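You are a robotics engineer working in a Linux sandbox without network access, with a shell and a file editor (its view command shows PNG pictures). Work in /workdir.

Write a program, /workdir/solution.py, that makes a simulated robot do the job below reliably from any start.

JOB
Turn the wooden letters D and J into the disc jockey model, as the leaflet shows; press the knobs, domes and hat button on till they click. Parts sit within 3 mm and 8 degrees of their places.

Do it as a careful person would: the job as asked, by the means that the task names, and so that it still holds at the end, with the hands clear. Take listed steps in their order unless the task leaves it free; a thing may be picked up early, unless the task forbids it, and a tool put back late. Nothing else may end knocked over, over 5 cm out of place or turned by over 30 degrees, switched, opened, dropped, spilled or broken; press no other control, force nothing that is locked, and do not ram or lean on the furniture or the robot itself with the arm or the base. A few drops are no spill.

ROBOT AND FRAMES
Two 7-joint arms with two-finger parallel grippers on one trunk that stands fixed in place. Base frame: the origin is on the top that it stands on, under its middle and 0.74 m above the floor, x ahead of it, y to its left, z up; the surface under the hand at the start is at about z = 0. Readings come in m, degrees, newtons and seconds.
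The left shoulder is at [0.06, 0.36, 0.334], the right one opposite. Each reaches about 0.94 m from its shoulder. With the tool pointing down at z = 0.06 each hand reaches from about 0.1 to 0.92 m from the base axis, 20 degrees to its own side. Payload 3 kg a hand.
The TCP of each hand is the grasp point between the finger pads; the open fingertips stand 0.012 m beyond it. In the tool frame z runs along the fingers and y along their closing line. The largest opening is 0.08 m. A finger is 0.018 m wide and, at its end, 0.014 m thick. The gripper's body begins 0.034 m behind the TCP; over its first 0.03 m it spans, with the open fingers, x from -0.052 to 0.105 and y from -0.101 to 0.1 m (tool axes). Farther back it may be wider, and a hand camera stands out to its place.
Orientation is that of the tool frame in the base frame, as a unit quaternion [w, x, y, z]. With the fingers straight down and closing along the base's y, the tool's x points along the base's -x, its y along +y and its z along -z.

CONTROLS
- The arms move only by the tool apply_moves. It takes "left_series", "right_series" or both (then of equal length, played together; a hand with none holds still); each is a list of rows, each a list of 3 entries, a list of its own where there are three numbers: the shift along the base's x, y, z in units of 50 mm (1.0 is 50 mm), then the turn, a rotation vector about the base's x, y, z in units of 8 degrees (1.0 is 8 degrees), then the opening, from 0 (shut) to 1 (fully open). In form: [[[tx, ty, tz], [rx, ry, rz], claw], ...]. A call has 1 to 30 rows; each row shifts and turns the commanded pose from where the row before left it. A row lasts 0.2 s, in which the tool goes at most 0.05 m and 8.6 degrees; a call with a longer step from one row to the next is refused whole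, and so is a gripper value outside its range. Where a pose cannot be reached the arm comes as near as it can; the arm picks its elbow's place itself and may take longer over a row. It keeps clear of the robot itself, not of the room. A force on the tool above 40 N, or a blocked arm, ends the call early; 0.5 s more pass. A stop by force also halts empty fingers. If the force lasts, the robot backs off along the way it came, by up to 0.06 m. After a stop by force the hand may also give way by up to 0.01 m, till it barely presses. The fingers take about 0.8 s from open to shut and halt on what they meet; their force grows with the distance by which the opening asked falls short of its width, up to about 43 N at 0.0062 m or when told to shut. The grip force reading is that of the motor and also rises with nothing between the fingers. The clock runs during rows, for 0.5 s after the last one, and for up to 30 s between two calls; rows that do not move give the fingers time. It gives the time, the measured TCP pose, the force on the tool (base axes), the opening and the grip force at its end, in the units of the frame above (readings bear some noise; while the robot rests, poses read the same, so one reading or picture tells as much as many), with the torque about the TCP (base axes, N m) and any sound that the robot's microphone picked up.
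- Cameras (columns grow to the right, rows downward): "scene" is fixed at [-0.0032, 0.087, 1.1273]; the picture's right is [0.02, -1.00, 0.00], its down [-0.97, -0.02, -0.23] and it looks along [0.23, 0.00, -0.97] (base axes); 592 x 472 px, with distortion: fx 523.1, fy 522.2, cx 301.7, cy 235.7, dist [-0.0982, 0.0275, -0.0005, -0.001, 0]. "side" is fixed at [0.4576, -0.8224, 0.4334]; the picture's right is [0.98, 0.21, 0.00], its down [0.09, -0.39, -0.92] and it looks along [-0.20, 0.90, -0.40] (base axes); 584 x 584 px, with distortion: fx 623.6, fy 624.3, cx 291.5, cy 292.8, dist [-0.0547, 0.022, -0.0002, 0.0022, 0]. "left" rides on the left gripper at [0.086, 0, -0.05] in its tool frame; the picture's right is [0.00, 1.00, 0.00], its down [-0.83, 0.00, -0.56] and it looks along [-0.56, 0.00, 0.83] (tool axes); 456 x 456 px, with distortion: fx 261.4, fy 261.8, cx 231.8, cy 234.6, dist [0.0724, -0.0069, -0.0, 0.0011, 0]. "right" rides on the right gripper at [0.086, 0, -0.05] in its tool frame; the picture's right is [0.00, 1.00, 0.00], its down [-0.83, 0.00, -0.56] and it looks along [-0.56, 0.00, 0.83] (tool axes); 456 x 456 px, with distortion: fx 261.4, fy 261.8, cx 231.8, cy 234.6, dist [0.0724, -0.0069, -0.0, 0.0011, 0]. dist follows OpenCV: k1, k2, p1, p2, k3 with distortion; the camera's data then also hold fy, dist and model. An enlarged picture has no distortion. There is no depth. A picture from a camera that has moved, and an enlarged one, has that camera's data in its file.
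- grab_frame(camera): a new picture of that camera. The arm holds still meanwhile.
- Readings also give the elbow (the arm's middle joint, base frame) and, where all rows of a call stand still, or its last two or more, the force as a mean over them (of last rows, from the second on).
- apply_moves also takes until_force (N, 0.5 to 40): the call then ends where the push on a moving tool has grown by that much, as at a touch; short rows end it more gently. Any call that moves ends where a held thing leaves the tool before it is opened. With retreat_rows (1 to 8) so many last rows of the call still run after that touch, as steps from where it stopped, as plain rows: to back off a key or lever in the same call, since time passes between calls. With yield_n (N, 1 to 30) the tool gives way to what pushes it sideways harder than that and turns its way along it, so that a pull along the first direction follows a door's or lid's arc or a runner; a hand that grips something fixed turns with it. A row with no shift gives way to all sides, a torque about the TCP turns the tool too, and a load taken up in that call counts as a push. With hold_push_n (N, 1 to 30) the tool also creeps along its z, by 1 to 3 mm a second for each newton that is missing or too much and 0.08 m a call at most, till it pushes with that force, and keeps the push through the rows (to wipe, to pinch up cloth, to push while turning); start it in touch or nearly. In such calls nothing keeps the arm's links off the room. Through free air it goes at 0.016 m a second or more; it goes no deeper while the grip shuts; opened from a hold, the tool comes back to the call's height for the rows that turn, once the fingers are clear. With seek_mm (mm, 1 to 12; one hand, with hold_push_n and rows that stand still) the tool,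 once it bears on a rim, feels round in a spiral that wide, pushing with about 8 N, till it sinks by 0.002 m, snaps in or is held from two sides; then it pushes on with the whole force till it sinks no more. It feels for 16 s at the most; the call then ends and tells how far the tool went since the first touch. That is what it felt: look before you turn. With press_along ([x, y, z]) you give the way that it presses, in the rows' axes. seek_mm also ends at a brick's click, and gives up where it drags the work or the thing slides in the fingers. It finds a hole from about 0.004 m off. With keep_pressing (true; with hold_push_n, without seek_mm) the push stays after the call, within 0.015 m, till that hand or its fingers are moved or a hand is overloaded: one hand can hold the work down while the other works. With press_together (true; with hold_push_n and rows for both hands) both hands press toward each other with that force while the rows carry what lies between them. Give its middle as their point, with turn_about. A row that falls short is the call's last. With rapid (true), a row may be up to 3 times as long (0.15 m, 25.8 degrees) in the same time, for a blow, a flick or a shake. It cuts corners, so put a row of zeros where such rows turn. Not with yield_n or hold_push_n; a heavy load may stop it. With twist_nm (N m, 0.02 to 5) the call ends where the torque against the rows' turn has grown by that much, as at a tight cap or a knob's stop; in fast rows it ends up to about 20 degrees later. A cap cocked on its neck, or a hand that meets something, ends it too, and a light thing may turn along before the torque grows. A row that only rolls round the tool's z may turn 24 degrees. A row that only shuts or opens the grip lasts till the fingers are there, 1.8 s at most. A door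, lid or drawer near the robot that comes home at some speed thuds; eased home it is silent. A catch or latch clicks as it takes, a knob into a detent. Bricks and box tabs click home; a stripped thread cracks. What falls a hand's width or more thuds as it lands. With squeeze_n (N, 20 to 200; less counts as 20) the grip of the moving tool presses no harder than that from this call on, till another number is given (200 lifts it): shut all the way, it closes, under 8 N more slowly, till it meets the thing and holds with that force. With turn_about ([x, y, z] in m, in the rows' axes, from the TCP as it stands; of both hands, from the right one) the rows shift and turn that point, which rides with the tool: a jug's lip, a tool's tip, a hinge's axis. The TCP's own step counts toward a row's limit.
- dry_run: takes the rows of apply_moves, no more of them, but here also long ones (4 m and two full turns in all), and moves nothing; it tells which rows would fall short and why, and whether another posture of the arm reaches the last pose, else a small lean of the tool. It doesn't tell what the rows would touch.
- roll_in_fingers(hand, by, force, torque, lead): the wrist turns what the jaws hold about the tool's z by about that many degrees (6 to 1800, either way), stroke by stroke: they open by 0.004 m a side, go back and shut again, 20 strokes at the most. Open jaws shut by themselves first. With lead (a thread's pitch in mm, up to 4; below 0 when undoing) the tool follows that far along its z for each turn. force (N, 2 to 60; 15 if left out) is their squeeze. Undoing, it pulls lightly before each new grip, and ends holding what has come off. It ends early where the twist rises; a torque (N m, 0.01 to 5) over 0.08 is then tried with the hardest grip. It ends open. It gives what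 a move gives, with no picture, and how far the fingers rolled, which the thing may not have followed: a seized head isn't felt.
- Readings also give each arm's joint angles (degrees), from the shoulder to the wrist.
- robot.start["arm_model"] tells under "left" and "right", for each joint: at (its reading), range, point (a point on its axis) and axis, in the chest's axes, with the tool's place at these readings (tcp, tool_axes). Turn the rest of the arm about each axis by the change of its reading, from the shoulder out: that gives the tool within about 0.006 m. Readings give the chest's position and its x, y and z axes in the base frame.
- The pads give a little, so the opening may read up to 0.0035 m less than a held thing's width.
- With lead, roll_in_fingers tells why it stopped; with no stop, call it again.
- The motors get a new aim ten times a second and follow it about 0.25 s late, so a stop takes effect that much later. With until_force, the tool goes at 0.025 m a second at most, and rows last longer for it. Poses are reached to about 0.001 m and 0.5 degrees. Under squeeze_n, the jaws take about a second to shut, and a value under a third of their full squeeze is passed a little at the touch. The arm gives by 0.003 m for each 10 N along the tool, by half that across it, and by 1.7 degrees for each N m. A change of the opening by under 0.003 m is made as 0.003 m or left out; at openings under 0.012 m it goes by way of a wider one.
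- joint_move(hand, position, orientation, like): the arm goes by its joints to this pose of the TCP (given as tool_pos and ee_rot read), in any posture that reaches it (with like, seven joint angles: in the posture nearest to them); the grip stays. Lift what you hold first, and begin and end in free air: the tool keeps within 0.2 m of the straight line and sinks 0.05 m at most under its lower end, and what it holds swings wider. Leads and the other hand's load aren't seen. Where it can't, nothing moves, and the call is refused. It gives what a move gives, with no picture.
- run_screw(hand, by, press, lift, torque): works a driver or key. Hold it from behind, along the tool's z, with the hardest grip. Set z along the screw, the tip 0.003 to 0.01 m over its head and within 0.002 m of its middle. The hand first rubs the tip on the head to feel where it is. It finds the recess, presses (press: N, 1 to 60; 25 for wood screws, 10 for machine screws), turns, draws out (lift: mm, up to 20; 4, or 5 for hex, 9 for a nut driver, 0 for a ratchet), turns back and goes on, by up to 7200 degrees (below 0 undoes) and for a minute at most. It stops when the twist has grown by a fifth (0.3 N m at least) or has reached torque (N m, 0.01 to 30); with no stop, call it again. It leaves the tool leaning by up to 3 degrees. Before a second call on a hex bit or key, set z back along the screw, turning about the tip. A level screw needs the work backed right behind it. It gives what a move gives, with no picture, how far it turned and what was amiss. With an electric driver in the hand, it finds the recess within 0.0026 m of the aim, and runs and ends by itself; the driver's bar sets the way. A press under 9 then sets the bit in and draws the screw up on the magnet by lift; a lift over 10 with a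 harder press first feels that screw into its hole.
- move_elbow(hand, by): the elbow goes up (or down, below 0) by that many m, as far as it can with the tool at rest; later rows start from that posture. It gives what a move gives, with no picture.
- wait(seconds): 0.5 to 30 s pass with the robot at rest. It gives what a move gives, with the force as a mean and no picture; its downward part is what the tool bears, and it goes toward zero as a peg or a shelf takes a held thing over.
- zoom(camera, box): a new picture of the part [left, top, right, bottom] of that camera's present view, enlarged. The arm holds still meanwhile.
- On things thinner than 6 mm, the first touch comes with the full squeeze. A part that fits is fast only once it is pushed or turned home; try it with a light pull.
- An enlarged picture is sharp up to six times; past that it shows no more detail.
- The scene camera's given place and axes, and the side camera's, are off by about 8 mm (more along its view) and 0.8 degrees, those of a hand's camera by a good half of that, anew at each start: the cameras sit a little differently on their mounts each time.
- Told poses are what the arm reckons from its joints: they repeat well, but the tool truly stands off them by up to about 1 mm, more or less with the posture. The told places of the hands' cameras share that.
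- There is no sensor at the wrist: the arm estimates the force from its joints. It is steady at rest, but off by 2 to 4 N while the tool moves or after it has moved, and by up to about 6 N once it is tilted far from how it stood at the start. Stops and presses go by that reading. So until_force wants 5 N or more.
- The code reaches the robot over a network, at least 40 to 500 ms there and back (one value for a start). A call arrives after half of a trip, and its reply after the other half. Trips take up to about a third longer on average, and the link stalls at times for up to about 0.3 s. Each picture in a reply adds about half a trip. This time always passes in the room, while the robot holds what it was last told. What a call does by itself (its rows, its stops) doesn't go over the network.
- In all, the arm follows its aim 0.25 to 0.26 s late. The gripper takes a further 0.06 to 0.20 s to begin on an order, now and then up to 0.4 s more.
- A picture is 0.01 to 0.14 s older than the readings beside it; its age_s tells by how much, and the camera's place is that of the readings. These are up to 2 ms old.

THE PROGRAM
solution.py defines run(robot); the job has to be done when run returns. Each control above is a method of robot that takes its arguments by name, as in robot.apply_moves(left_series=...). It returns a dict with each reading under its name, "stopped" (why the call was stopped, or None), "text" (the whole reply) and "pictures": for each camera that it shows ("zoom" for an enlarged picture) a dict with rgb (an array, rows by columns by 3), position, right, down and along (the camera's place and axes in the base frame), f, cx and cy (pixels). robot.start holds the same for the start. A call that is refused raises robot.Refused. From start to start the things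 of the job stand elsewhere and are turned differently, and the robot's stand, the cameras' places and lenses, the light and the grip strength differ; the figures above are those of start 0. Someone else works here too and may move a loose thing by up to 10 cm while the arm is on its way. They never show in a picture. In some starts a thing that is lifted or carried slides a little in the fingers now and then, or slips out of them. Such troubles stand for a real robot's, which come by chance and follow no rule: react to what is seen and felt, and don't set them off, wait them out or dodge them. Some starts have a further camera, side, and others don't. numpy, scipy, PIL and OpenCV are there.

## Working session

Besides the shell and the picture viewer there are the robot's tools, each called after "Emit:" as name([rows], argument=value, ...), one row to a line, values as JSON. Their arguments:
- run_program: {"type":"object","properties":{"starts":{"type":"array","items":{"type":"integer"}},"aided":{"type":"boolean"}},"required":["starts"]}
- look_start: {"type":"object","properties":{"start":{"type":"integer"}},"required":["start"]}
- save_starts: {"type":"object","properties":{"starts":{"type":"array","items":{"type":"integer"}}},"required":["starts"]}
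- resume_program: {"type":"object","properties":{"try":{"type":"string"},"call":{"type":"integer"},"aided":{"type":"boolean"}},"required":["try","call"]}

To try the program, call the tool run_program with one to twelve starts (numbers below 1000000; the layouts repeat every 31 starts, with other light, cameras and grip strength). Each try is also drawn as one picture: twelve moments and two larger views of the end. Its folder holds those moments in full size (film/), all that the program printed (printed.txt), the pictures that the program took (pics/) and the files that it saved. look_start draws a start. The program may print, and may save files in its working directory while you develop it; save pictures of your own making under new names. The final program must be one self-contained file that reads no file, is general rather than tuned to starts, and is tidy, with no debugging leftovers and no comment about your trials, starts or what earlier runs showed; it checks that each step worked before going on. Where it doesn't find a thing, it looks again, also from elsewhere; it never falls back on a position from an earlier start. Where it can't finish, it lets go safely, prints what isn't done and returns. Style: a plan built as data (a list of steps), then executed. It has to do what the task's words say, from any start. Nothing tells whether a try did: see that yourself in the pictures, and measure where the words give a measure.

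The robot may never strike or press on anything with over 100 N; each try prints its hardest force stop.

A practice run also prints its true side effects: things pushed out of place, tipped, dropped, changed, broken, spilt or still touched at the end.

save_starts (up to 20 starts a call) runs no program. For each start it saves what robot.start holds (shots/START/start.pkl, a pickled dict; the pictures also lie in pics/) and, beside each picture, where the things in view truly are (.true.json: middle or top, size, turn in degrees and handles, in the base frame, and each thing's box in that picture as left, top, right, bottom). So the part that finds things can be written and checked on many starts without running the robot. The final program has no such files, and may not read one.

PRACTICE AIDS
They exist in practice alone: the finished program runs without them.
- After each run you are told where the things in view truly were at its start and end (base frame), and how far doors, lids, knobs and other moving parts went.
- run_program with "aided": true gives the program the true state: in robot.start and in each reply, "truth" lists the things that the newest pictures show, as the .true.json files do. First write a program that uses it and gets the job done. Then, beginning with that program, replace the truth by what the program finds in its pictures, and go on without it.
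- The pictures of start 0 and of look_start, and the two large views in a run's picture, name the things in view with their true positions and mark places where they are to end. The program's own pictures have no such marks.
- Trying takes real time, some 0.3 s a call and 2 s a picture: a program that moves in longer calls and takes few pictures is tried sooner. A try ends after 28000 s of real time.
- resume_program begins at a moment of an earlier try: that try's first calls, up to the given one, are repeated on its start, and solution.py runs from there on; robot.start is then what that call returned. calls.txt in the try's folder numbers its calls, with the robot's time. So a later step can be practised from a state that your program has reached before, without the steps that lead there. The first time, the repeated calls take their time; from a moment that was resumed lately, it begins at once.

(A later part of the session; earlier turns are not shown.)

Emit:
run_program(starts=[267,253,254,259,264,265,268,274,276,250,257,258])

```text
start 267: the program ran to its end; ended at 2312 s after 1111 calls; force stops 0; side effects: none; picture: runs/039_start267/film.png
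truly, at the start (base frame, m): model stage middle [0.335, -0.196, 0.015], turned 20.0 degrees; toy speaker middle [0.423, 0.217, 0.041], turned 60.0 degrees; desk leg middle [0.415, -0.05, 0.031], turned 177.0 degrees; toy record middle [0.531, 0.25, 0.005], turned -144.0 degrees; toy speaker middle [0.44, 0.025, 0.041], turned -90.0 degrees; desk leg middle [0.365, 0.148, 0.037], turned -85.0 degrees; toy record middle [0.522, 0.142, 0.005], turned 39.0 degrees; desk top middle [0.305, 0.152, 0.015], turned -90.0 degrees; mixer block middle [0.237, 0.284, 0.011], turned 158.0 degrees; trouser block middle [0.556, -0.503, 0.028], turned 134.0 degrees; shirt block middle [0.24, -0.455, 0.03], turned -90.0 degrees; reaching arm middle [0.256, -0.535, 0.012], turned -90.0 degrees; raised arm middle [0.47, -0.339, 0.025], turned 83.0 degrees; j-shaped head middle [0.47, -0.417, 0.037], turned -152.0 degrees; d-shaped hat middle [0.366, -0.42, 0.031], turned 20.0 degrees; toy headphones middle [0.362, -0.598, 0.025], turned 154.0 degrees
truly, at the end (base frame, m): model stage middle [0.334, -0.192, 0.015], turned 21.0 degrees; toy speaker middle [0.234, -0.199, 0.053], turned 21.0 degrees; desk leg middle [0.389, -0.216, 0.049], turned 169.0 degrees; toy record middle [0.309, -0.247, 0.073], turned -142.0 degrees; toy speaker middle [0.413, -0.129, 0.053], turned 22.0 degrees; desk leg middle [0.309, -0.247, 0.049], turned -53.0 degrees; toy record middle [0.389, -0.216, 0.073], turned 103.0 degrees; desk top middle [0.349, -0.232, 0.067], turned 21.0 degrees; mixer block middle [0.349, -0.232, 0.079], turned -159.0 degrees; trouser block middle [0.326, -0.17, 0.046], turned -159.0 degrees; shirt block middle [0.326, -0.17, 0.088], turned 21.0 degrees; reaching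 arm middle [0.302, -0.203, 0.093], turned 21.0 degrees; raised arm middle [0.363, -0.156, 0.11], turned 21.0 degrees; j-shaped head middle [0.326, -0.17, 0.134], turned 21.0 degrees; d-shaped hat middle [0.326, -0.17, 0.182], turned -159.0 degrees; toy headphones middle [0.326, -0.17, 0.164], turned 21.0 degrees
raised arm: the left arm was stopped on its way: stopped (left hand): the arm was blocked (upper arm on something outside); the commanded pose is now the measured one
headphones: a part has slipped out of the right hand
headphones: the part or the model has shifted
left speaker: a part has slipped out of the left hand
right speaker: a part has slipped out of the left hand
right speaker: there is no way to take the part
The disc jockey model is complete.

start 253: the program ran to its end; ended at 1517 s after 888 calls; force stops 0; side effects: none; picture: runs/039_start253/film.png
truly, at the start (base frame, m): model stage middle [0.291, 0.12, 0.015], turned -88.0 degrees; toy speaker middle [0.32, 0.591, 0.035], turned 88.0 degrees; desk leg middle [0.389, 0.332, 0.037], turned 8.0 degrees; toy record middle [0.207, 0.589, 0.005], turned -127.0 degrees; toy speaker middle [0.201, 0.288, 0.04], turned -3.0 degrees; desk leg middle [0.407, 0.441, 0.037], turned 99.0 degrees; toy record middle [0.551, 0.494, 0.005], turned -127.0 degrees; desk top middle [0.278, 0.415, 0.015], turned -1.0 degrees; mixer block middle [0.105, 0.57, 0.011], turned 152.0 degrees; trouser block middle [0.114, -0.003, 0.028], turned -37.0 degrees; shirt block middle [0.242, -0.156, 0.03], turned -92.0 degrees; reaching arm middle [0.254, -0.236, 0.012], turned -92.0 degrees; raised arm middle [0.502, -0.255, 0.008], turned -92.0 degrees; j-shaped head middle [0.363,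 -0.263, 0.037], turned -3.0 degrees; d-shaped hat middle [0.371, -0.194, 0.031], turned -142.0 degrees; toy headphones middle [0.523, -0.192, 0.011], turned 63.0 degrees
truly, at the end (base frame, m): model stage middle [0.29, 0.121, 0.015], turned -89.0 degrees; toy speaker middle [0.318, 0.218, 0.053], turned -88.0 degrees; desk leg middle [0.249, 0.077, 0.049], turned -36.0 degrees; toy record middle [0.249, 0.078, 0.073], turned 137.0 degrees; toy speaker middle [0.322, 0.026, 0.053], turned -89.0 degrees; desk leg middle [0.247, 0.163, 0.049], turned 26.0 degrees; toy record middle [0.247, 0.163, 0.073], turned -98.0 degrees; desk top middle [0.248, 0.12, 0.067], turned -89.0 degrees; mixer block middle [0.248, 0.12, 0.079], turned -89.0 degrees; trouser block middle [0.314, 0.122, 0.046], turned -88.0 degrees; shirt block middle [0.314, 0.122, 0.088], turned -89.0 degrees; reaching arm middle [0.291, 0.156, 0.093], turned -89.0 degrees; raised arm middle [0.315, 0.083, 0.11], turned -89.0 degrees; j-shaped head middle [0.314, 0.123, 0.134], turned -89.0 degrees; d-shaped hat middle [0.314, 0.123, 0.182], turned -89.0 degrees; toy headphones middle [0.314, 0.123, 0.164], turned -89.0 degrees
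raised arm: the part lies otherwise than planned for
raised arm: the part lies otherwise than planned for
hat button: the part does not sit as it should
The disc jockey model is complete.

start 254: the program ran to its end; ended at 1545 s after 927 calls; force stops 0; side effects: none; picture: runs/039_start254/film.png
truly, at the start (base frame, m): model stage middle [0.364, 0.032, 0.015], turned 73.0 degrees; toy speaker middle [0.499, 0.299, 0.038], turned -78.0 degrees; desk leg middle [0.173, 0.209, 0.031], turned -106.0 degrees; toy record middle [0.299, 0.517, 0.005], turned -21.0 degrees; toy speaker middle [0.451, 0.214, 0.041], turned -72.0 degrees; desk leg middle [0.36, 0.375, 0.037], turned 17.0 degrees; toy record middle [0.551, 0.413, 0.005], turned -20.0 degrees; desk top middle [0.305, 0.352, 0.015], turned -90.0 degrees; mixer block middle [0.23, 0.318, 0.017], turned 173.0 degrees; trouser block middle [0.209, -0.047, 0.028], turned -111.0 degrees; shirt block middle [0.24, -0.255, 0.03], turned -90.0 degrees; reaching arm middle [0.255, -0.335, 0.012], turned -90.0 degrees; raised arm middle [0.529, -0.255, 0.008], turned -158.0 degrees; j-shaped head middle [0.469, -0.173, 0.037], turned -23.0 degrees; d-shaped hat middle [0.365, -0.217, 0.031], turned 8.0 degrees; toy headphones middle [0.4, -0.402, 0.02], turned 19.0 degrees
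truly, at the end (base frame, m): model stage middle [0.364, 0.032, 0.015], turned 73.0 degrees; toy speaker middle [0.307, -0.051, 0.053], turned 72.0 degrees; desk leg middle [0.417, 0.06, 0.049], turned -138.0 degrees; toy record middle [0.416, 0.061, 0.073], turned -104.0 degrees; toy speaker middle [0.363, 0.133, 0.053], turned 72.0 degrees; desk leg middle [0.391, -0.022, 0.049], turned -38.0 degrees; toy record middle [0.391, -0.022, 0.073], turned -114.0 degrees; desk top middle [0.404, 0.019, 0.067], turned 73.0 degrees; mixer block middle [0.404, 0.019, 0.079], turned -107.0 degrees; trouser block middle [0.341, 0.039, 0.046], turned -107.0 degrees; shirt block middle [0.341, 0.039, 0.088], turned -107.0 degrees; reaching arm middle [0.353, -0.001, 0.093], turned 73.0 degrees; raised arm middle [0.352, 0.077, 0.11], turned 73.0 degrees; j-shaped head middle [0.341, 0.039, 0.134], turned 73.0 degrees; d-shaped hat middle [0.341, 0.038, 0.182], turned 73.0 degrees; toy headphones middle [0.342, 0.038, 0.164], turned -107.0 degrees
headphones: the part is not where it was
The disc jockey model is complete.

start 259: the program ran to its end; ended at 1750 s after 928 calls; force stops 0; side effects: none; picture: runs/039_start259/film.png
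truly, at the start (base frame, m): model stage middle [0.324, -0.064, 0.015], turned -92.0 degrees; toy speaker middle [0.461, 0.161, 0.041], turned 0.0 degrees; desk leg middle [0.39, 0.407, 0.031], turned -62.0 degrees; toy record middle [0.352, 0.133, 0.011], turned -103.0 degrees; toy speaker middle [0.142, 0.09, 0.035], turned 111.0 degrees; desk leg middle [0.369, 0.242, 0.037], turned -89.0 degrees; toy record middle [0.235, 0.397, 0.005], turned -105.0 degrees; desk top middle [0.302, 0.253, 0.015], turned -89.0 degrees; mixer block middle [0.181, -0.144, 0.011], turned 151.0 degrees; trouser block middle [0.376, -0.237, 0.034], turned 132.0 degrees; shirt block middle [0.252, -0.368, 0.03], turned -84.0 degrees; reaching arm middle [0.276, -0.446, 0.012], turned -84.0 degrees; raised arm middle [0.409, -0.185, 0.008], turned 19.0 degrees; j-shaped head middle [0.602, -0.342, 0.031], turned 96.0 degrees; d-shaped hat middle [0.303, -0.307, 0.031], turned 153.0 degrees; toy headphones middle [0.37, -0.51, 0.027], turned 1.0 degrees
truly, at the end (base frame, m): model stage middle [0.325, -0.064, 0.015], turned -92.0 degrees; toy speaker middle [0.358, 0.031, 0.053], turned -93.0 degrees; desk leg middle [0.284, -0.02, 0.049], turned -64.0 degrees; toy record middle [0.284, -0.02, 0.073], turned -83.0 degrees; toy speaker middle [0.352, -0.161, 0.053], turned -92.0 degrees; desk leg middle [0.282, -0.106, 0.049], turned -170.0 degrees; toy record middle [0.282, -0.106, 0.073], turned -151.0 degrees; desk top middle [0.283, -0.063, 0.067], turned -91.0 degrees; mixer block middle [0.283, -0.063, 0.079], turned 89.0 degrees; trouser block middle [0.349, -0.065, 0.046], turned 88.0 degrees; shirt block middle [0.349, -0.065, 0.088], turned -93.0 degrees; reaching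 arm middle [0.328, -0.03, 0.093], turned -93.0 degrees; raised arm middle [0.347, -0.105, 0.11], turned -93.0 degrees; j-shaped head middle [0.35, -0.065, 0.134], turned -92.0 degrees; d-shaped hat middle [0.349, -0.065, 0.182], turned 88.0 degrees; toy headphones middle [0.349, -0.065, 0.164], turned -92.0 degrees
The disc jockey model is complete.

start 264: the program ran to its end; ended at 1691 s after 945 calls; force stops 0; side effects: none; picture: runs/039_start264/film.png
truly, at the start (base frame, m): model stage middle [0.274, 0.086, 0.015], turned 79.0 degrees; toy speaker middle [0.53, 0.524, 0.035], turned 15.0 degrees; desk leg middle [0.439, 0.257, 0.037], turned -74.0 degrees; toy record middle [0.189, 0.551, 0.005], turned 82.0 degrees; toy speaker middle [0.456, 0.326, 0.041], turned -153.0 degrees; desk leg middle [0.372, 0.39, 0.037], turned -90.0 degrees; toy record middle [0.233, 0.312, 0.011], turned -174.0 degrees; desk top middle [0.305, 0.402, 0.015], turned -90.0 degrees; mixer block middle [0.421, 0.162, 0.011], turned 106.0 degrees; trouser block middle [0.325, -0.125, 0.034], turned -180.0 degrees; shirt block middle [0.233, -0.235, 0.03], turned 157.0 degrees; reaching arm middle [0.271, -0.308, 0.012], turned -127.0 degrees; raised arm middle [0.38, -0.351, 0.008], turned 162.0 degrees; j-shaped head middle [0.476, -0.024, 0.031], turned -91.0 degrees; d-shaped hat middle [0.359, -0.241, 0.031], turned 54.0 degrees; toy headphones middle [0.481, -0.198, 0.016], turned -154.0 degrees
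truly, at the end (base frame, m): model stage middle [0.274, 0.086, 0.015], turned 80.0 degrees; toy speaker middle [0.261, 0.186, 0.053], turned 79.0 degrees; desk leg middle [0.307, 0.037, 0.049], turned -89.0 degrees; toy record middle [0.322, 0.121, 0.073], turned -22.0 degrees; toy speaker middle [0.227, -0.003, 0.053], turned 79.0 degrees; desk leg middle [0.322, 0.121, 0.049], turned -132.0 degrees; toy record middle [0.307, 0.036, 0.073], turned 144.0 degrees; desk top middle [0.314, 0.079, 0.067], turned 80.0 degrees; mixer block middle [0.314, 0.079, 0.079], turned -100.0 degrees; trouser block middle [0.25, 0.091, 0.046], turned -100.0 degrees; shirt block middle [0.25, 0.091, 0.088], turned -101.0 degrees; reaching arm middle [0.266, 0.053, 0.093], turned 79.0 degrees; raised arm middle [0.258, 0.13, 0.11], turned 79.0 degrees; j-shaped head middle [0.251, 0.09, 0.134], turned 79.0 degrees; d-shaped hat middle [0.251, 0.09, 0.182], turned 79.0 degrees; toy headphones middle [0.251, 0.09, 0.164], turned -101.0 degrees
The disc jockey model is complete.

start 265: the program ran to its end; ended at 1391 s after 853 calls; force stops 0; side effects: none; picture: runs/039_start265/film.png
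truly, at the start (base frame, m): model stage middle [0.287, 0.233, 0.015], turned -158.0 degrees; toy speaker middle [0.526, 0.531, 0.035], turned 101.0 degrees; desk leg middle [0.247, 0.548, 0.037], turned -119.0 degrees; toy record middle [0.067, 0.637, 0.005], turned 8.0 degrees; toy speaker middle [0.531, 0.675, 0.035], turned 23.0 degrees; desk leg middle [0.361, 0.569, 0.037], turned -27.0 degrees; toy record middle [0.438, 0.466, 0.011], turned -4.0 degrees; desk top middle [0.305, 0.552, 0.015], turned -90.0 degrees; mixer block middle [0.439, 0.726, 0.011], turned 119.0 degrees; trouser block middle [0.469, 0.107, 0.028], turned -88.0 degrees; shirt block middle [0.102, -0.123, 0.024], turned -47.0 degrees; reaching arm middle [0.259, -0.172, 0.01], turned -107.0 degrees; raised arm middle [0.367, 0.097, 0.008], turned -30.0 degrees; j-shaped head middle [0.463, -0.01, 0.037], turned 155.0 degrees; d-shaped hat middle [0.28, -0.116, 0.031], turned -3.0 degrees; toy headphones middle [0.454, -0.114, 0.041], turned 97.0 degrees
truly, at the end (base frame, m): model stage middle [0.286, 0.234, 0.015], turned -158.0 degrees; toy speaker middle [0.209, 0.17, 0.053], turned -157.0 degrees; desk leg middle [0.231, 0.257, 0.049], turned 145.0 degrees; toy record middle [0.231, 0.257, 0.073], turned -102.0 degrees; toy speaker middle [0.386, 0.242, 0.053], turned -158.0 degrees; desk leg middle [0.31, 0.289, 0.049], turned -106.0 degrees; toy record middle [0.311, 0.289, 0.073], turned -1.0 degrees; desk top middle [0.271, 0.273, 0.067], turned -158.0 degrees; mixer block middle [0.271, 0.273, 0.079], turned 22.0 degrees; trouser block middle [0.296, 0.212, 0.046], turned 23.0 degrees; shirt block middle [0.296, 0.212, 0.088], turned 22.0 degrees; reaching arm middle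 [0.319, 0.246, 0.093], turned -158.0 degrees; raised arm middle [0.259, 0.197, 0.11], turned -158.0 degrees; j-shaped head middle [0.296, 0.212, 0.134], turned -158.0 degrees; d-shaped hat middle [0.296, 0.213, 0.182], turned 23.0 degrees; toy headphones middle [0.296, 0.213, 0.164], turned 23.0 degrees
The disc jockey model is complete.

start 268: the program ran to its end; ended at 2004 s after 1058 calls; force stops 0; side effects: none; picture: runs/039_start268/film.png
truly, at the start (base frame, m): model stage middle [0.284, 0.07, 0.015], turned -90.0 degrees; toy speaker middle [0.337, 0.439, 0.041], turned -48.0 degrees; desk leg middle [0.556, 0.478, 0.031], turned 137.0 degrees; toy record middle [0.271, 0.585, 0.005], turned -11.0 degrees; toy speaker middle [0.424, 0.376, 0.041], turned 179.0 degrees; desk leg middle [0.257, 0.3, 0.037], turned 58.0 degrees; toy record middle [0.24, 0.244, 0.011], turned -19.0 degrees; desk top middle [0.255, 0.402, 0.015], turned -90.0 degrees; mixer block middle [0.146, 0.185, 0.011], turned -24.0 degrees; trouser block middle [0.472, -0.232, 0.028], turned 97.0 degrees; shirt block middle [0.194, -0.184, 0.03], turned -163.0 degrees; reaching arm middle [0.185, -0.248, 0.012], turned -55.0 degrees; raised arm middle [0.621, -0.206, 0.008], turned 114.0 degrees; j-shaped head middle [0.227, -0.112, 0.037], turned 24.0 degrees; d-shaped hat middle [0.268, -0.195, 0.031], turned -90.0 degrees; toy headphones middle [0.461, -0.079, 0.029], turned 100.0 degrees
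truly, at the end (base frame, m): model stage middle [0.284, 0.071, 0.015], turned -90.0 degrees; toy speaker middle [0.314, 0.167, 0.053], turned -90.0 degrees; desk leg middle [0.242, 0.114, 0.049], turned -60.0 degrees; toy record middle [0.242, 0.028, 0.073], turned -168.0 degrees; toy speaker middle [0.314, -0.025, 0.053], turned -90.0 degrees; desk leg middle [0.242, 0.028, 0.049], turned 153.0 degrees; toy record middle [0.242, 0.114, 0.073], turned -20.0 degrees; desk top middle [0.243, 0.071, 0.067], turned 90.0 degrees; mixer block middle [0.243, 0.071, 0.079], turned 91.0 degrees; trouser block middle [0.308, 0.071, 0.046], turned 90.0 degrees; shirt block middle [0.308, 0.071, 0.088], turned -92.0 degrees; reaching arm middle [0.287, 0.106, 0.093], turned -92.0 degrees; raised arm middle [0.623, -0.185, 0.008], turned 122.0 degrees; j-shaped head middle [0.309, 0.071, 0.134], turned -92.0 degrees; d-shaped hat middle [0.309, 0.07, 0.182], turned -91.0 degrees; toy headphones middle [0.309, 0.07, 0.164], turned -91.0 degrees
raised arm: there is no way to take the part
raised arm: there is no way to take the part
raised arm: there is no way to take the part
raised arm: there is no way to take the part
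raised arm: there is no way to take the part
hat button: it is not clear how the part sits in the fingers
raised arm: there is no way to take the part
raised arm: there is no way to take the part
raised arm: there is no way to take the part
Not done: raised arm

start 274: the program ran to its end; ended at 1677 s after 970 calls; force stops 0; side effects: none; picture: runs/039_start274/film.png
truly, at the start (base frame, m): model stage middle [0.22, 0.011, 0.015], turned -161.0 degrees; toy speaker middle [0.347, 0.408, 0.041], turned 113.0 degrees; desk leg middle [0.351, 0.509, 0.031], turned -56.0 degrees; toy record middle [0.163, 0.489, 0.005], turned -106.0 degrees; toy speaker middle [0.479, 0.314, 0.035], turned 47.0 degrees; desk leg middle [0.337, 0.336, 0.037], turned 101.0 degrees; toy record middle [0.282, 0.18, 0.009], turned 81.0 degrees; desk top middle [0.255, 0.352, 0.015], turned -90.0 degrees; mixer block middle [0.227, 0.484, 0.011], turned 19.0 degrees; trouser block middle [0.38, -0.259, 0.034], turned 112.0 degrees; shirt block middle [0.19, -0.255, 0.03], turned -90.0 degrees; reaching arm middle [0.206, -0.335, 0.012], turned -90.0 degrees; raised arm middle [0.472, -0.205, 0.008], turned -89.0 degrees; j-shaped head middle [0.358, -0.345, 0.037], turned 180.0 degrees; d-shaped hat middle [0.238, -0.23, 0.031], turned -67.0 degrees; toy headphones middle [0.523, -0.236, 0.011], turned 74.0 degrees
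truly, at the end (base frame, m): model stage middle [0.22, 0.011, 0.015], turned -161.0 degrees; toy speaker middle [0.321, 0.014, 0.053], turned -161.0 degrees; desk leg middle [0.247, 0.065, 0.049], turned -154.0 degrees; toy record middle [0.166, 0.037, 0.073], turned -173.0 degrees; toy speaker middle [0.139, -0.048, 0.053], turned -161.0 degrees; desk leg middle [0.166, 0.037, 0.049], turned 99.0 degrees; toy record middle [0.247, 0.065, 0.073], turned 9.0 degrees; desk top middle [0.206, 0.051, 0.067], turned 19.0 degrees; mixer block middle [0.206, 0.051, 0.079], turned 18.0 degrees; trouser block middle [0.228, -0.011, 0.046], turned 19.0 degrees; shirt block middle [0.228, -0.011, 0.088], turned -161.0 degrees; reaching arm middle [0.253, 0.021, 0.093], turned -161.0 degrees; raised arm middle [0.19, -0.024, 0.11], turned -161.0 degrees; j-shaped head middle [0.228, -0.011, 0.134], turned -161.0 degrees; d-shaped hat middle [0.228, -0.011, 0.182], turned 19.0 degrees; toy headphones middle [0.228, -0.011, 0.164], turned 19.0 degrees
mixer: the left arm finds no way there
headphones: the part is not where it was
headphones: the part is not where it was
The disc jockey model is complete.

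start 276: the program ran to its end; ended at 2511 s after 1145 calls; force stops 0; side effects: none; picture: runs/039_start276/film.png
truly, at the start (base frame, m): model stage middle [0.281, 0.102, 0.015], turned -177.0 degrees; toy speaker middle [0.389, 0.539, 0.035], turned 129.0 degrees; desk leg middle [0.199, 0.547, 0.031], turned 114.0 degrees; toy record middle [0.144, 0.26, 0.011], turned 11.0 degrees; toy speaker middle [0.395, 0.289, 0.041], turned 53.0 degrees; desk leg middle [0.323, 0.303, 0.037], turned -158.0 degrees; toy record middle [0.128, 0.553, 0.005], turned -112.0 degrees; desk top middle [0.228, 0.416, 0.015], turned 107.0 degrees; mixer block middle [0.478, 0.395, 0.011], turned -28.0 degrees; trouser block middle [0.281, -0.128, 0.034], turned 121.0 degrees; shirt block middle [0.19, -0.205, 0.03], turned -90.0 degrees; reaching arm middle [0.206, -0.285, 0.012], turned -90.0 degrees; raised arm middle [0.35, -0.019, 0.008], turned 127.0 degrees; j-shaped head middle [0.201, -0.047, 0.031], turned 31.0 degrees; d-shaped hat middle [0.257, -0.24, 0.031], turned -179.0 degrees; toy headphones middle [0.426, -0.197, 0.039], turned 18.0 degrees
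truly, at the end (base frame, m): model stage middle [0.281, 0.1, 0.015], turned -177.0 degrees; toy speaker middle [0.187, 0.064, 0.053], turned -177.0 degrees; desk leg middle [0.322, 0.145, 0.049], turned 10.0 degrees; toy record middle [0.129, 0.23, 0.005], turned 3.0 degrees; toy speaker middle [0.379, 0.076, 0.053], turned -177.0 degrees; desk leg middle [0.236, 0.139, 0.049], turned 175.0 degrees; toy record middle [0.128, 0.553, 0.005], turned -112.0 degrees; desk top middle [0.28, 0.216, 0.009], turned -3.0 degrees; mixer block middle [0.478, 0.395, 0.011], turned -28.0 degrees; trouser block middle [0.283, 0.076, 0.046], turned 3.0 degrees; shirt block middle [0.282, 0.076, 0.088], turned -177.0 degrees; reaching arm middle [0.315, 0.1, 0.093], turned -177.0 degrees; raised arm middle [0.243, 0.074, 0.11], turned -177.0 degrees; j-shaped head middle [0.283, 0.076, 0.134], turned -177.0 degrees; d-shaped hat middle [0.283, 0.076, 0.182], turned -176.0 degrees; toy headphones middle [0.283, 0.075, 0.164], turned -176.0 degrees
desk top: a part has slipped out of the left hand
desk top: there is no way to take the part
desk top: there is no way to take the part
desk top: there is no way to take the part
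raised arm: the left hand met something
raised arm: the left hand met something
desk top: there is no way to take the part
desk top: there is no way to take the part
Not done: desk top, left record, right record, mixer, rear knob, front knob

start 250: the program ran to its end; ended at 2378 s after 1052 calls; force stops 0; side effects: none; picture: runs/039_start250/film.png
truly, at the start (base frame, m): model stage middle [0.29, 0.08, 0.015], turned -90.0 degrees; toy speaker middle [0.422, 0.182, 0.035], turned -67.0 degrees; toy record middle [0.142, 0.153, 0.005], turned -36.0 degrees; toy speaker middle [0.501, 0.359, 0.035], turned -93.0 degrees; desk leg middle [0.315, 0.297, 0.037], turned 77.0 degrees; toy record middle [0.205, 0.568, 0.005], turned -49.0 degrees; desk top middle [0.255, 0.402, 0.015], turned -90.0 degrees; mixer block middle [0.365, 0.552, 0.011], turned -93.0 degrees; trouser block middle [0.147, -0.035, 0.028], turned -95.0 degrees; shirt block middle [0.19, -0.205, 0.03], turned -90.0 degrees; reaching arm middle [0.206, -0.285, 0.012], turned -90.0 degrees; raised arm middle [0.118, -0.096, 0.008], turned -75.0 degrees; j-shaped head middle [0.25, -0.13, 0.037], turned 45.0 degrees; d-shaped hat middle [0.298, -0.194, 0.031], turned -108.0 degrees; toy headphones middle [0.325, -0.048, 0.023], turned -179.0 degrees; mixer knob middle [0.396, 0.287, 0.014], turned 30.0 degrees
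truly, at the end (base frame, m): model stage middle [0.29, 0.08, 0.015], turned -90.0 degrees; toy speaker middle [0.32, 0.176, 0.053], turned -90.0 degrees; desk leg middle [0.248, 0.037, 0.049], turned 118.0 degrees; toy record middle [0.248, 0.123, 0.073], turned -67.0 degrees; toy speaker middle [0.32, -0.016, 0.053], turned -90.0 degrees; desk leg middle [0.248, 0.123, 0.049], turned 104.0 degrees; toy record middle [0.248, 0.037, 0.073], turned -125.0 degrees; desk top middle [0.247, 0.08, 0.067], turned 90.0 degrees; mixer block middle [0.247, 0.08, 0.079], turned 90.0 degrees; trouser block middle [0.314, 0.08, 0.046], turned -90.0 degrees; shirt block middle [0.315, 0.081, 0.088], turned 90.0 degrees; reaching arm middle [0.292, 0.115, 0.093], turned -90.0 degrees; raised arm middle [0.315, 0.041, 0.11], turned -90.0 degrees; j-shaped head middle [0.315, 0.081, 0.134], turned -90.0 degrees; d-shaped hat middle [0.315, 0.081, 0.182], turned -90.0 degrees; toy headphones middle [0.315, 0.081, 0.164], turned -90.0 degrees
trousers: a part has slipped out of the left hand
trousers: a part has slipped out of the right hand
right speaker: a part has slipped out of the left hand
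right speaker: a part has slipped out of the left hand
The disc jockey model is complete.

start 257: the program ran to its end; ended at 1257 s after 830 calls; force stops 0; side effects: none; picture: runs/039_start257/film.png
truly, at the start (base frame, m): model stage middle [0.34, -0.17, 0.015], turned -90.0 degrees; toy speaker middle [0.458, 0.111, 0.041], turned 46.0 degrees; desk leg middle [0.28, 0.03, 0.037], turned -13.0 degrees; toy record middle [0.215, -0.005, 0.011], turned -32.0 degrees; toy speaker middle [0.44, 0.324, 0.035], turned 68.0 degrees; desk leg middle [0.33, 0.043, 0.037], turned -61.0 degrees; toy record middle [0.235, 0.127, 0.011], turned -90.0 degrees; desk top middle [0.305, 0.152, 0.015], turned -90.0 degrees; mixer block middle [0.209, 0.276, 0.011], turned 95.0 degrees; trouser block middle [0.22, -0.173, 0.028], turned -78.0 degrees; shirt block middle [0.236, -0.408, 0.03], turned 134.0 degrees; reaching arm middle [0.259, -0.556, 0.012], turned 12.0 degrees; raised arm middle [0.181, -0.06, 0.008], turned -131.0 degrees; j-shaped head middle [0.564, -0.497, 0.031], turned -129.0 degrees; d-shaped hat middle [0.373, -0.471, 0.031], turned 75.0 degrees; toy headphones middle [0.432, -0.521, 0.04], turned 176.0 degrees
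truly, at the end (base frame, m): model stage middle [0.339, -0.17, 0.015], turned -90.0 degrees; toy speaker middle [0.37, -0.074, 0.053], turned -90.0 degrees; desk leg middle [0.297, -0.213, 0.049], turned -45.0 degrees; toy record middle [0.297, -0.127, 0.073], turned -73.0 degrees; toy speaker middle [0.37, -0.266, 0.053], turned -91.0 degrees; desk leg middle [0.297, -0.127, 0.049], turned -110.0 degrees; toy record middle [0.297, -0.213, 0.073], turned 34.0 degrees; desk top middle [0.297, -0.17, 0.067], turned -90.0 degrees; mixer block middle [0.297, -0.17, 0.079], turned -91.0 degrees; trouser block middle [0.364, -0.17, 0.046], turned 90.0 degrees; shirt block middle [0.364, -0.17, 0.088], turned 91.0 degrees; reaching arm middle [0.341, -0.136, 0.093], turned -89.0 degrees; raised arm middle [0.364, -0.21, 0.11], turned -89.0 degrees; j-shaped head middle [0.364, -0.17, 0.134], turned -90.0 degrees; d-shaped hat middle [0.364, -0.17, 0.182], turned 90.0 degrees; toy headphones middle [0.364, -0.169, 0.164], turned -90.0 degrees
desk top: the part is not where it was
shirt: the left arm finds no way there
reaching arm: the right hand met something
The disc jockey model is complete.

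start 258: the program ran to its end; ended at 1151 s after 769 calls; force stops 0; side effects: none; picture: runs/039_start258/film.png
truly, at the start (base frame, m): model stage middle [0.341, 0.004, 0.015], turned 180.0 degrees; toy speaker middle [0.49, 0.378, 0.039], turned -156.0 degrees; desk leg middle [0.338, 0.495, 0.031], turned -90.0 degrees; toy record middle [0.235, 0.349, 0.011], turned 138.0 degrees; toy speaker middle [0.44, 0.225, 0.041], turned -90.0 degrees; desk leg middle [0.361, 0.372, 0.037], turned -27.0 degrees; toy record middle [0.431, 0.289, 0.011], turned 25.0 degrees; desk top middle [0.305, 0.352, 0.015], turned -90.0 degrees; mixer block middle [0.225, 0.487, 0.011], turned -170.0 degrees; trouser block middle [0.256, 0.134, 0.028], turned -8.0 degrees; shirt block middle [0.248, -0.24, 0.03], turned -94.0 degrees; reaching arm middle [0.27, -0.351, 0.012], turned 114.0 degrees; raised arm middle [0.3, -0.094, 0.018], turned 155.0 degrees; j-shaped head middle [0.138, -0.113, 0.031], turned 58.0 degrees; d-shaped hat middle [0.339, -0.263, 0.031], turned 174.0 degrees; toy headphones middle [0.419, -0.188, 0.017], turned -32.0 degrees
truly, at the end (base frame, m): model stage middle [0.341, 0.005, 0.015], turned 180.0 degrees; toy speaker middle [0.436, -0.025, 0.053], turned 180.0 degrees; desk leg middle [0.384, 0.047, 0.049], turned -170.0 degrees; toy record middle [0.298, 0.048, 0.073], turned 172.0 degrees; toy speaker middle [0.245, -0.025, 0.053], turned 180.0 degrees; desk leg middle [0.298, 0.047, 0.049], turned -74.0 degrees; toy record middle [0.384, 0.047, 0.073], turned -12.0 degrees; desk top middle [0.342, 0.048, 0.067], turned 0.0 degrees; mixer block middle [0.342, 0.048, 0.079], turned 180.0 degrees; trouser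 block middle [0.341, -0.019, 0.046], turned -1.0 degrees; shirt block middle [0.341, -0.019, 0.088], turned 180.0 degrees; reaching arm middle [0.375, 0.003, 0.093], turned 180.0 degrees; raised arm middle [0.301, -0.019, 0.11], turned 180.0 degrees; j-shaped head middle [0.341, -0.019, 0.134], turned 180.0 degrees; d-shaped hat middle [0.34, -0.019, 0.182], turned 0.0 degrees; toy headphones middle [0.34, -0.018, 0.164], turned 180.0 degrees
The disc jockey model is complete.
```

```bash
cd /workdir; echo 268; grep -E "raised arm|RAISED|nudged" runs/039_start268/log.txt | cut -c1-200 | head -40; echo 276; awk '/== desk top 0/,/== trousers 0/' runs/039_start276/log.txt | grep -v -E "verify|watch" | cut -c1-220 | head -60; echo 267; grep -B6 -A3 "was blocked" runs/039_start267/log.txt | cut -c1-330 | head -24; grep -E "push 3" runs/039_start267/log.txt | cut -c1-200
```

```text
268
[ 102| 195|  35|79]    examine RAISED_(621,-207,8.4)y114^90 views 3 share 0.88 colour 0.93 rival 0.38
[ 734|1401| 219|375]    nudged [ 10.3  -36.11   1.19] mm [ 0.2 -0.4 -0.1] deg [-1.9  4.1  6.1] ['head pan, tilt: [10.2, 63.0]']
[ 973|1821| 256|529] == raised arm 0
[ 973|1883| 284|529] nudge RAISED_(621,-207,8.4)y114^90 right cost 1.46 w 72 lean 0 [ 6. 22.  0.]
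[1021|1919| 284|541]    nudged [ 6.77 22.2   0.  ] mm [-0.1  0.   0.5] deg [-1.5  1.9  0.5] ['head pan, tilt: [10.2, 63.0]']
[1025|1922| 284|543] == raised arm 1
[1038|1935| 286|551]    examine RAISED_(623,-186,8.9)y122^90 views 2 share 0.94 colour 0.95 rival 0.50
[1056|1952| 289|559]    examine RAISED_(623,-186,8.0)y122^90 views 4 share 0.97 colour 0.93 rival 0.30
[1056|1985| 310|559] TROUBLE raised arm Setback('there is no way to take the part') 
[1056|1985| 310|559] == raised arm 4
[1094|2042| 333|567] TROUBLE raised arm Setback('there is no way to take the part') 
[1094|2042| 333|567] == raised arm 7
[1129|2067| 336|574] TROUBLE raised arm Setback('there is no way to take the part') 
[1129|2067| 336|574] == raised arm 10
[1142|2118| 357|581] TROUBLE raised arm Setback('there is no way to take the part') 
[1142|2118| 357|581] == raised arm 13
[1173|2163| 376|587] TROUBLE raised arm Setback('there is no way to take the part') 
[1886|3362| 492|984] == raised arm 16
[1886|3385| 513|984] TROUBLE raised arm Setback('there is no way to take the part') 
[1886|3385| 513|984] == raised arm 19
[1926|3418| 516|990] TROUBLE raised arm Setback('there is no way to take the part') 
[1926|3418| 516|990] == raised arm 22
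[1946|3460| 538|999] TROUBLE raised arm Setback('there is no way to take the part') 
[2004|3512| 542|1015] END ['raised arm'] rss 231
276
[ 410| 832| 134|176] == desk top 0
[ 410| 895| 151|176] nudge DESK(227,416,14.4)y-73 left cost 2.74 w 72 lean 47 [38.  0.  0.]
[ 454| 933| 152|188]    nudged [37.94 -0.31  0.28] mm [ 0.  -0.1 -0. ] deg [-3.2 -2.4  0.4] ['head pan, tilt: [13.7, 59.8]']
[ 458| 937| 152|190] == desk top 1
[ 458| 937| 152|190] review [0.266 0.416 0.   ]
[ 470| 953| 155|196]    examine DESK(257,415,14.5)y-86 views 3 share 0.77 colour 0.99 rival 0.58
[ 470| 959| 161|196] take DESK(257,415,14.5)y-86 left cost 3.73 w 54 lean 45 45 
[ 495| 977| 161|205]    miss [ 0.11  0.25 -0.53] mm [ 0.   0.3 -0. ] deg width 53.0 force 40 [-0.1  1.5  1.2]
[ 499| 982| 161|208]    load [-0.38 -0.03  0.19] mm [0.  0.3 0. ] deg firm 0.99 slid 0.98 got 0.99 of 309
[ 504| 989| 161|210]    stopped left stopped (left hand): the held thing left the tool; the commanded pose is now the measured one [0.319 0.187 0.141] [-1.3 -2.9 -0.9] [-0.11  0.07 -0.25 -2.57 -0.41  1.92 -0.32]
[ 504| 989| 161|210] TROUBLE desk top Setback('a part has slipped out of the left hand') 
[ 504| 989| 161|210] == desk top 2
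[ 504| 989| 161|210] review [0.319 0.187 0.   ]
[ 516|1002| 162|216]    model [-0.04 -0.67  0.12] mm [0. 0. 0.] deg share 0.84 of 2598
[ 516|1004| 164|216]    examine DESK(306,203,18.4)y-177^23 views 3 share 0.94 colour 0.99 rival 0.77
[ 516|1007| 167|216] nudge DESK(306,203,18.4)y-177^23 left cost 2.53 w -8 lean 15 [-23.   0.   0.]
[ 537|1027| 167|226]    nudged [-22.47  -0.2    1.39] mm [ 0.6 -0.5  0.2] deg [-0.2 -3.   0.4] ['head pan, tilt: [13.7, 59.8]']
[ 541|1032| 167|228] == desk top 3
[ 541|1032| 167|228] review [0.284 0.202 0.   ]
[ 554|1045| 168|235]    model [-0.36 -0.09  0.4 ] mm [ 0.   0.  -0.1] deg share 0.81 of 2732
[ 566|1059| 171|239]    examine DESK(286,202,18.9)y-177^23 views 3 share 0.90 colour 0.98 rival 0.79
[ 566|1059| 171|239] TROUBLE desk top Setback('there is no way to take the part') 
[ 566|1059| 171|239] == desk top 6
[ 566|1059| 171|239] review [0.238 0.088 0.   ]
[ 579|1071| 172|245]    model [ 0.3  -0.08 -0.11] mm [0.  0.  0.1] deg share 0.90 of 2428
[ 579|1076| 177|245] nudge DESK(286,202,18.9)y-177^23 right cost 1.37 w -8 lean 15 [-23.   0.   0.]
[ 617|1109| 179|259]    nudged [-23.56   0.48  -1.2 ] mm [-0.  -0.1  0.2] deg [ 0.2 -0.4  0.4] ['head pan, tilt: [13.7, 59.8]']
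[ 621|1113| 179|261] == desk top 7
[ 621|1113| 179|261] review [0.263 0.202 0.   ]
[ 643|1134| 181|271]    model [-0.25 -0.27 -0.02] mm [ 0.  0. -0.] deg share 0.82 of 2290
[ 643|1135| 182|271]    forget DOME(433,217,12.6)y65 share 0.06 colour 0.00 [-0.12 -0.17  0.01] mm [-0.8 -1.1 -0.3] deg
[ 643|1136| 183|271]    examine DESK(269,203,18.1)y4^22 views 3 share 0.95 colour 0.97 rival 0.83
[ 656|1147| 185|275]    examine DESK(269,203,17.8)y4^22 views 5 share 0.97 colour 0.97 rival 0.82
[ 656|1148| 185|275]    examine DOME(429,149,12.5)y152^3 views 2 share 0.87 colour 0.83 rival 0.94
[ 663|1158| 187|279]    examine DOME(429,150,12.4)y179 views 4 share 0.87 colour 0.81 rival 0.40
[ 663|1161| 189|279] take DOME(429,150,12.4)y179 right cost 2.92 w 24 lean 0 0 aside
[ 693|1197| 190|292]    miss [ 0.27 -0.14 -0.08] mm [-0.1  0.2  0. ] deg width 22.7 force 40 [ 1.1 -1.6  0.4]
[ 697|1210| 190|295]    load [-0.31 -0.01  0.19] mm [ 0.   0.9 -0. ] deg firm 0.88 slid 0.85 got 0.88 of 69
[ 704|1231| 191|300]    load [-0.19 -0.02  0.03] mm [-0.1  0.3  0. ] deg firm 0.92 slid 0.93 got 0.92 of 69
[ 713|1249| 191|302]    push 5 True [-0.08 -0.16  0.15] mm [0.3 0.2 0.2] deg [ 0.7 -1.   2.1] ['head pan, tilt: [13.7, 59.8]']
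[ 718|1255| 191|305] == desk top 8
[ 718|1255| 191|305] review [ 0.52 -0.32  0.  ]
[ 733|1277| 194|313]    examine DOME(520,-321,12.2)y-89 views 3 share 0.91 colour 0.81 rival 0.88
[ 743|1294| 195|318]    examine DOME(520,-320,12.6)y-92 views 5 share 0.88 colour 0.84 rival 0.40
[ 743|1301| 202|318] nudge DESK(269,203,17.8)y4^22 right cost 2.06 w -8 lean 0 [38.  0.  0.]
[ 773|1342| 202|329]    nudged [37.9  -0.02 -0.8 ] mm [ 0.5 -0.9  0.1] deg [ 0.7 -0.3 -0.1] ['head pan, tilt: [13.7, 59.8]']
[ 777|1346| 202|331] == desk top 9
[ 777|1346| 202|331] review [0.307 0.203 0.   ]
[ 797|1376| 203|341]    model [0.18 0.41 0.2 ] mm [ 0.   0.  -0.1] deg share 0.83 of 2415
[ 797|1378| 205|341]    examine DESK(302,203,18.6)y-178^22 views 3 share 0.89 colour 0.98 rival 0.84
[ 808|1395| 207|345]    examine DESK(302,203,18.8)y-178^22 views 5 share 0.91 colour 0.98 rival 0.83
[ 808|1401| 210|345] nudge DESK(302,203,18.8)y-178^22 right cost 1.48 w -8 lean 15 [-23.   0.   0.]
[ 838|1432| 212|357]    nudged [-23.09   0.52   0.34] mm [-0.3  0.2  0.4] deg [ 2.3 -1.3  0.6] ['head pan, tilt: [13.7, 59.8]']
[ 842|1435| 212|359] == desk top 10
[ 842|1435| 212|359] review [0.279 0.204 0.   ]
[ 860|1457| 213|368]    model [ 0.04 -0.14  0.11] mm [0.  0.  0.1] deg share 0.82 of 2400
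[ 872|1478| 216|372]    examine DESK(283,203,19.0)y3^22 views 3 share 0.89 colour 0.97 rival 0.79
[ 872|1488| 218|372] nudge DESK(283,203,19.0)y3^22 left cost 2.13 w 72 lean 15 [-23.   0.   0.]
[ 894|1513| 219|381]    nudged [-23.06   1.03   1.16] mm [ 0.  -0.3  0.2] deg [ 0.3 -1.8  1.2] ['head pan, tilt: [13.7, 59.8]']
[ 898|1516| 219|383] == desk top 11
267
[1032|1763| 194|511]    watch [ 0.04 -0.25  0.13] mm [-0.   0.1 -0.3] deg share 0.97 last 0.97 of 274 sd [0.43 0.32 0.46]
[1035|1766| 194|513]    watch [ 0.1  -0.23  0.15] mm [-0.1  0.2 -0.3] deg share 0.99 last 0.99 of 274 sd [0.31 0.23 0.34]
[1040|1774| 194|515]    push 9 False [-0.27 -1.06 -0.28] mm [-0.  -0.1 -0.1] deg [0.2 0.3 5.6] []
[1048|1792| 195|521]    verify reaching arm [-0.19 -0.02  1.04] mm [ 3.6  1.4 -0.1] deg views 1 share 0.99 of 152 colour 0.98 rival 0.42
[1048|1792| 195|521] == raised arm 0
[1048|1797| 196|521] take RAISED_(469,-339,26.2)y83^20 right cost 1.36 w 10 lean 18 2 
[1058|1805| 197|524]    stopped left stopped (left hand): the arm was blocked (upper arm on something outside); the commanded pose is now the measured one [0.2   0.003 0.739] [-0.1 -0.2 -0.8] [-1.21 -0.58 -0.14 -1.75  0.41  1.61 -0.91]
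[1058|1805| 197|524] TROUBLE raised arm Setback('the left arm was stopped on its way: stopped (left hand): the arm was blocked (upper arm on something outside); the commanded pose is now the measured one') 
[1058|1805| 197|524] == raised arm 1
[1058|1805| 197|524] review [0.2   0.003 0.   ]
[1073|1824| 199|532] take RAISED_(469,-339,26.2)y83^20 left cost 1.21 w 10 lean 18 2 
[ 684|1106| 129|349]    push 31 False [ 0.84 -1.23 -0.25] mm [ 0.1 -0.3  0. ] deg [-2.2  4.7 19.5] ['heard: snap']
[2176|3667| 397|1039]    push 31 False [ 0.9  -1.37  1.5 ] mm [-0.4 -0.1  0.1] deg [-3.1  5.1 24.5] ['heard: snap', 'hardest press of base, trunk or arm so far: 105 N', 'stops so far: 1']
```

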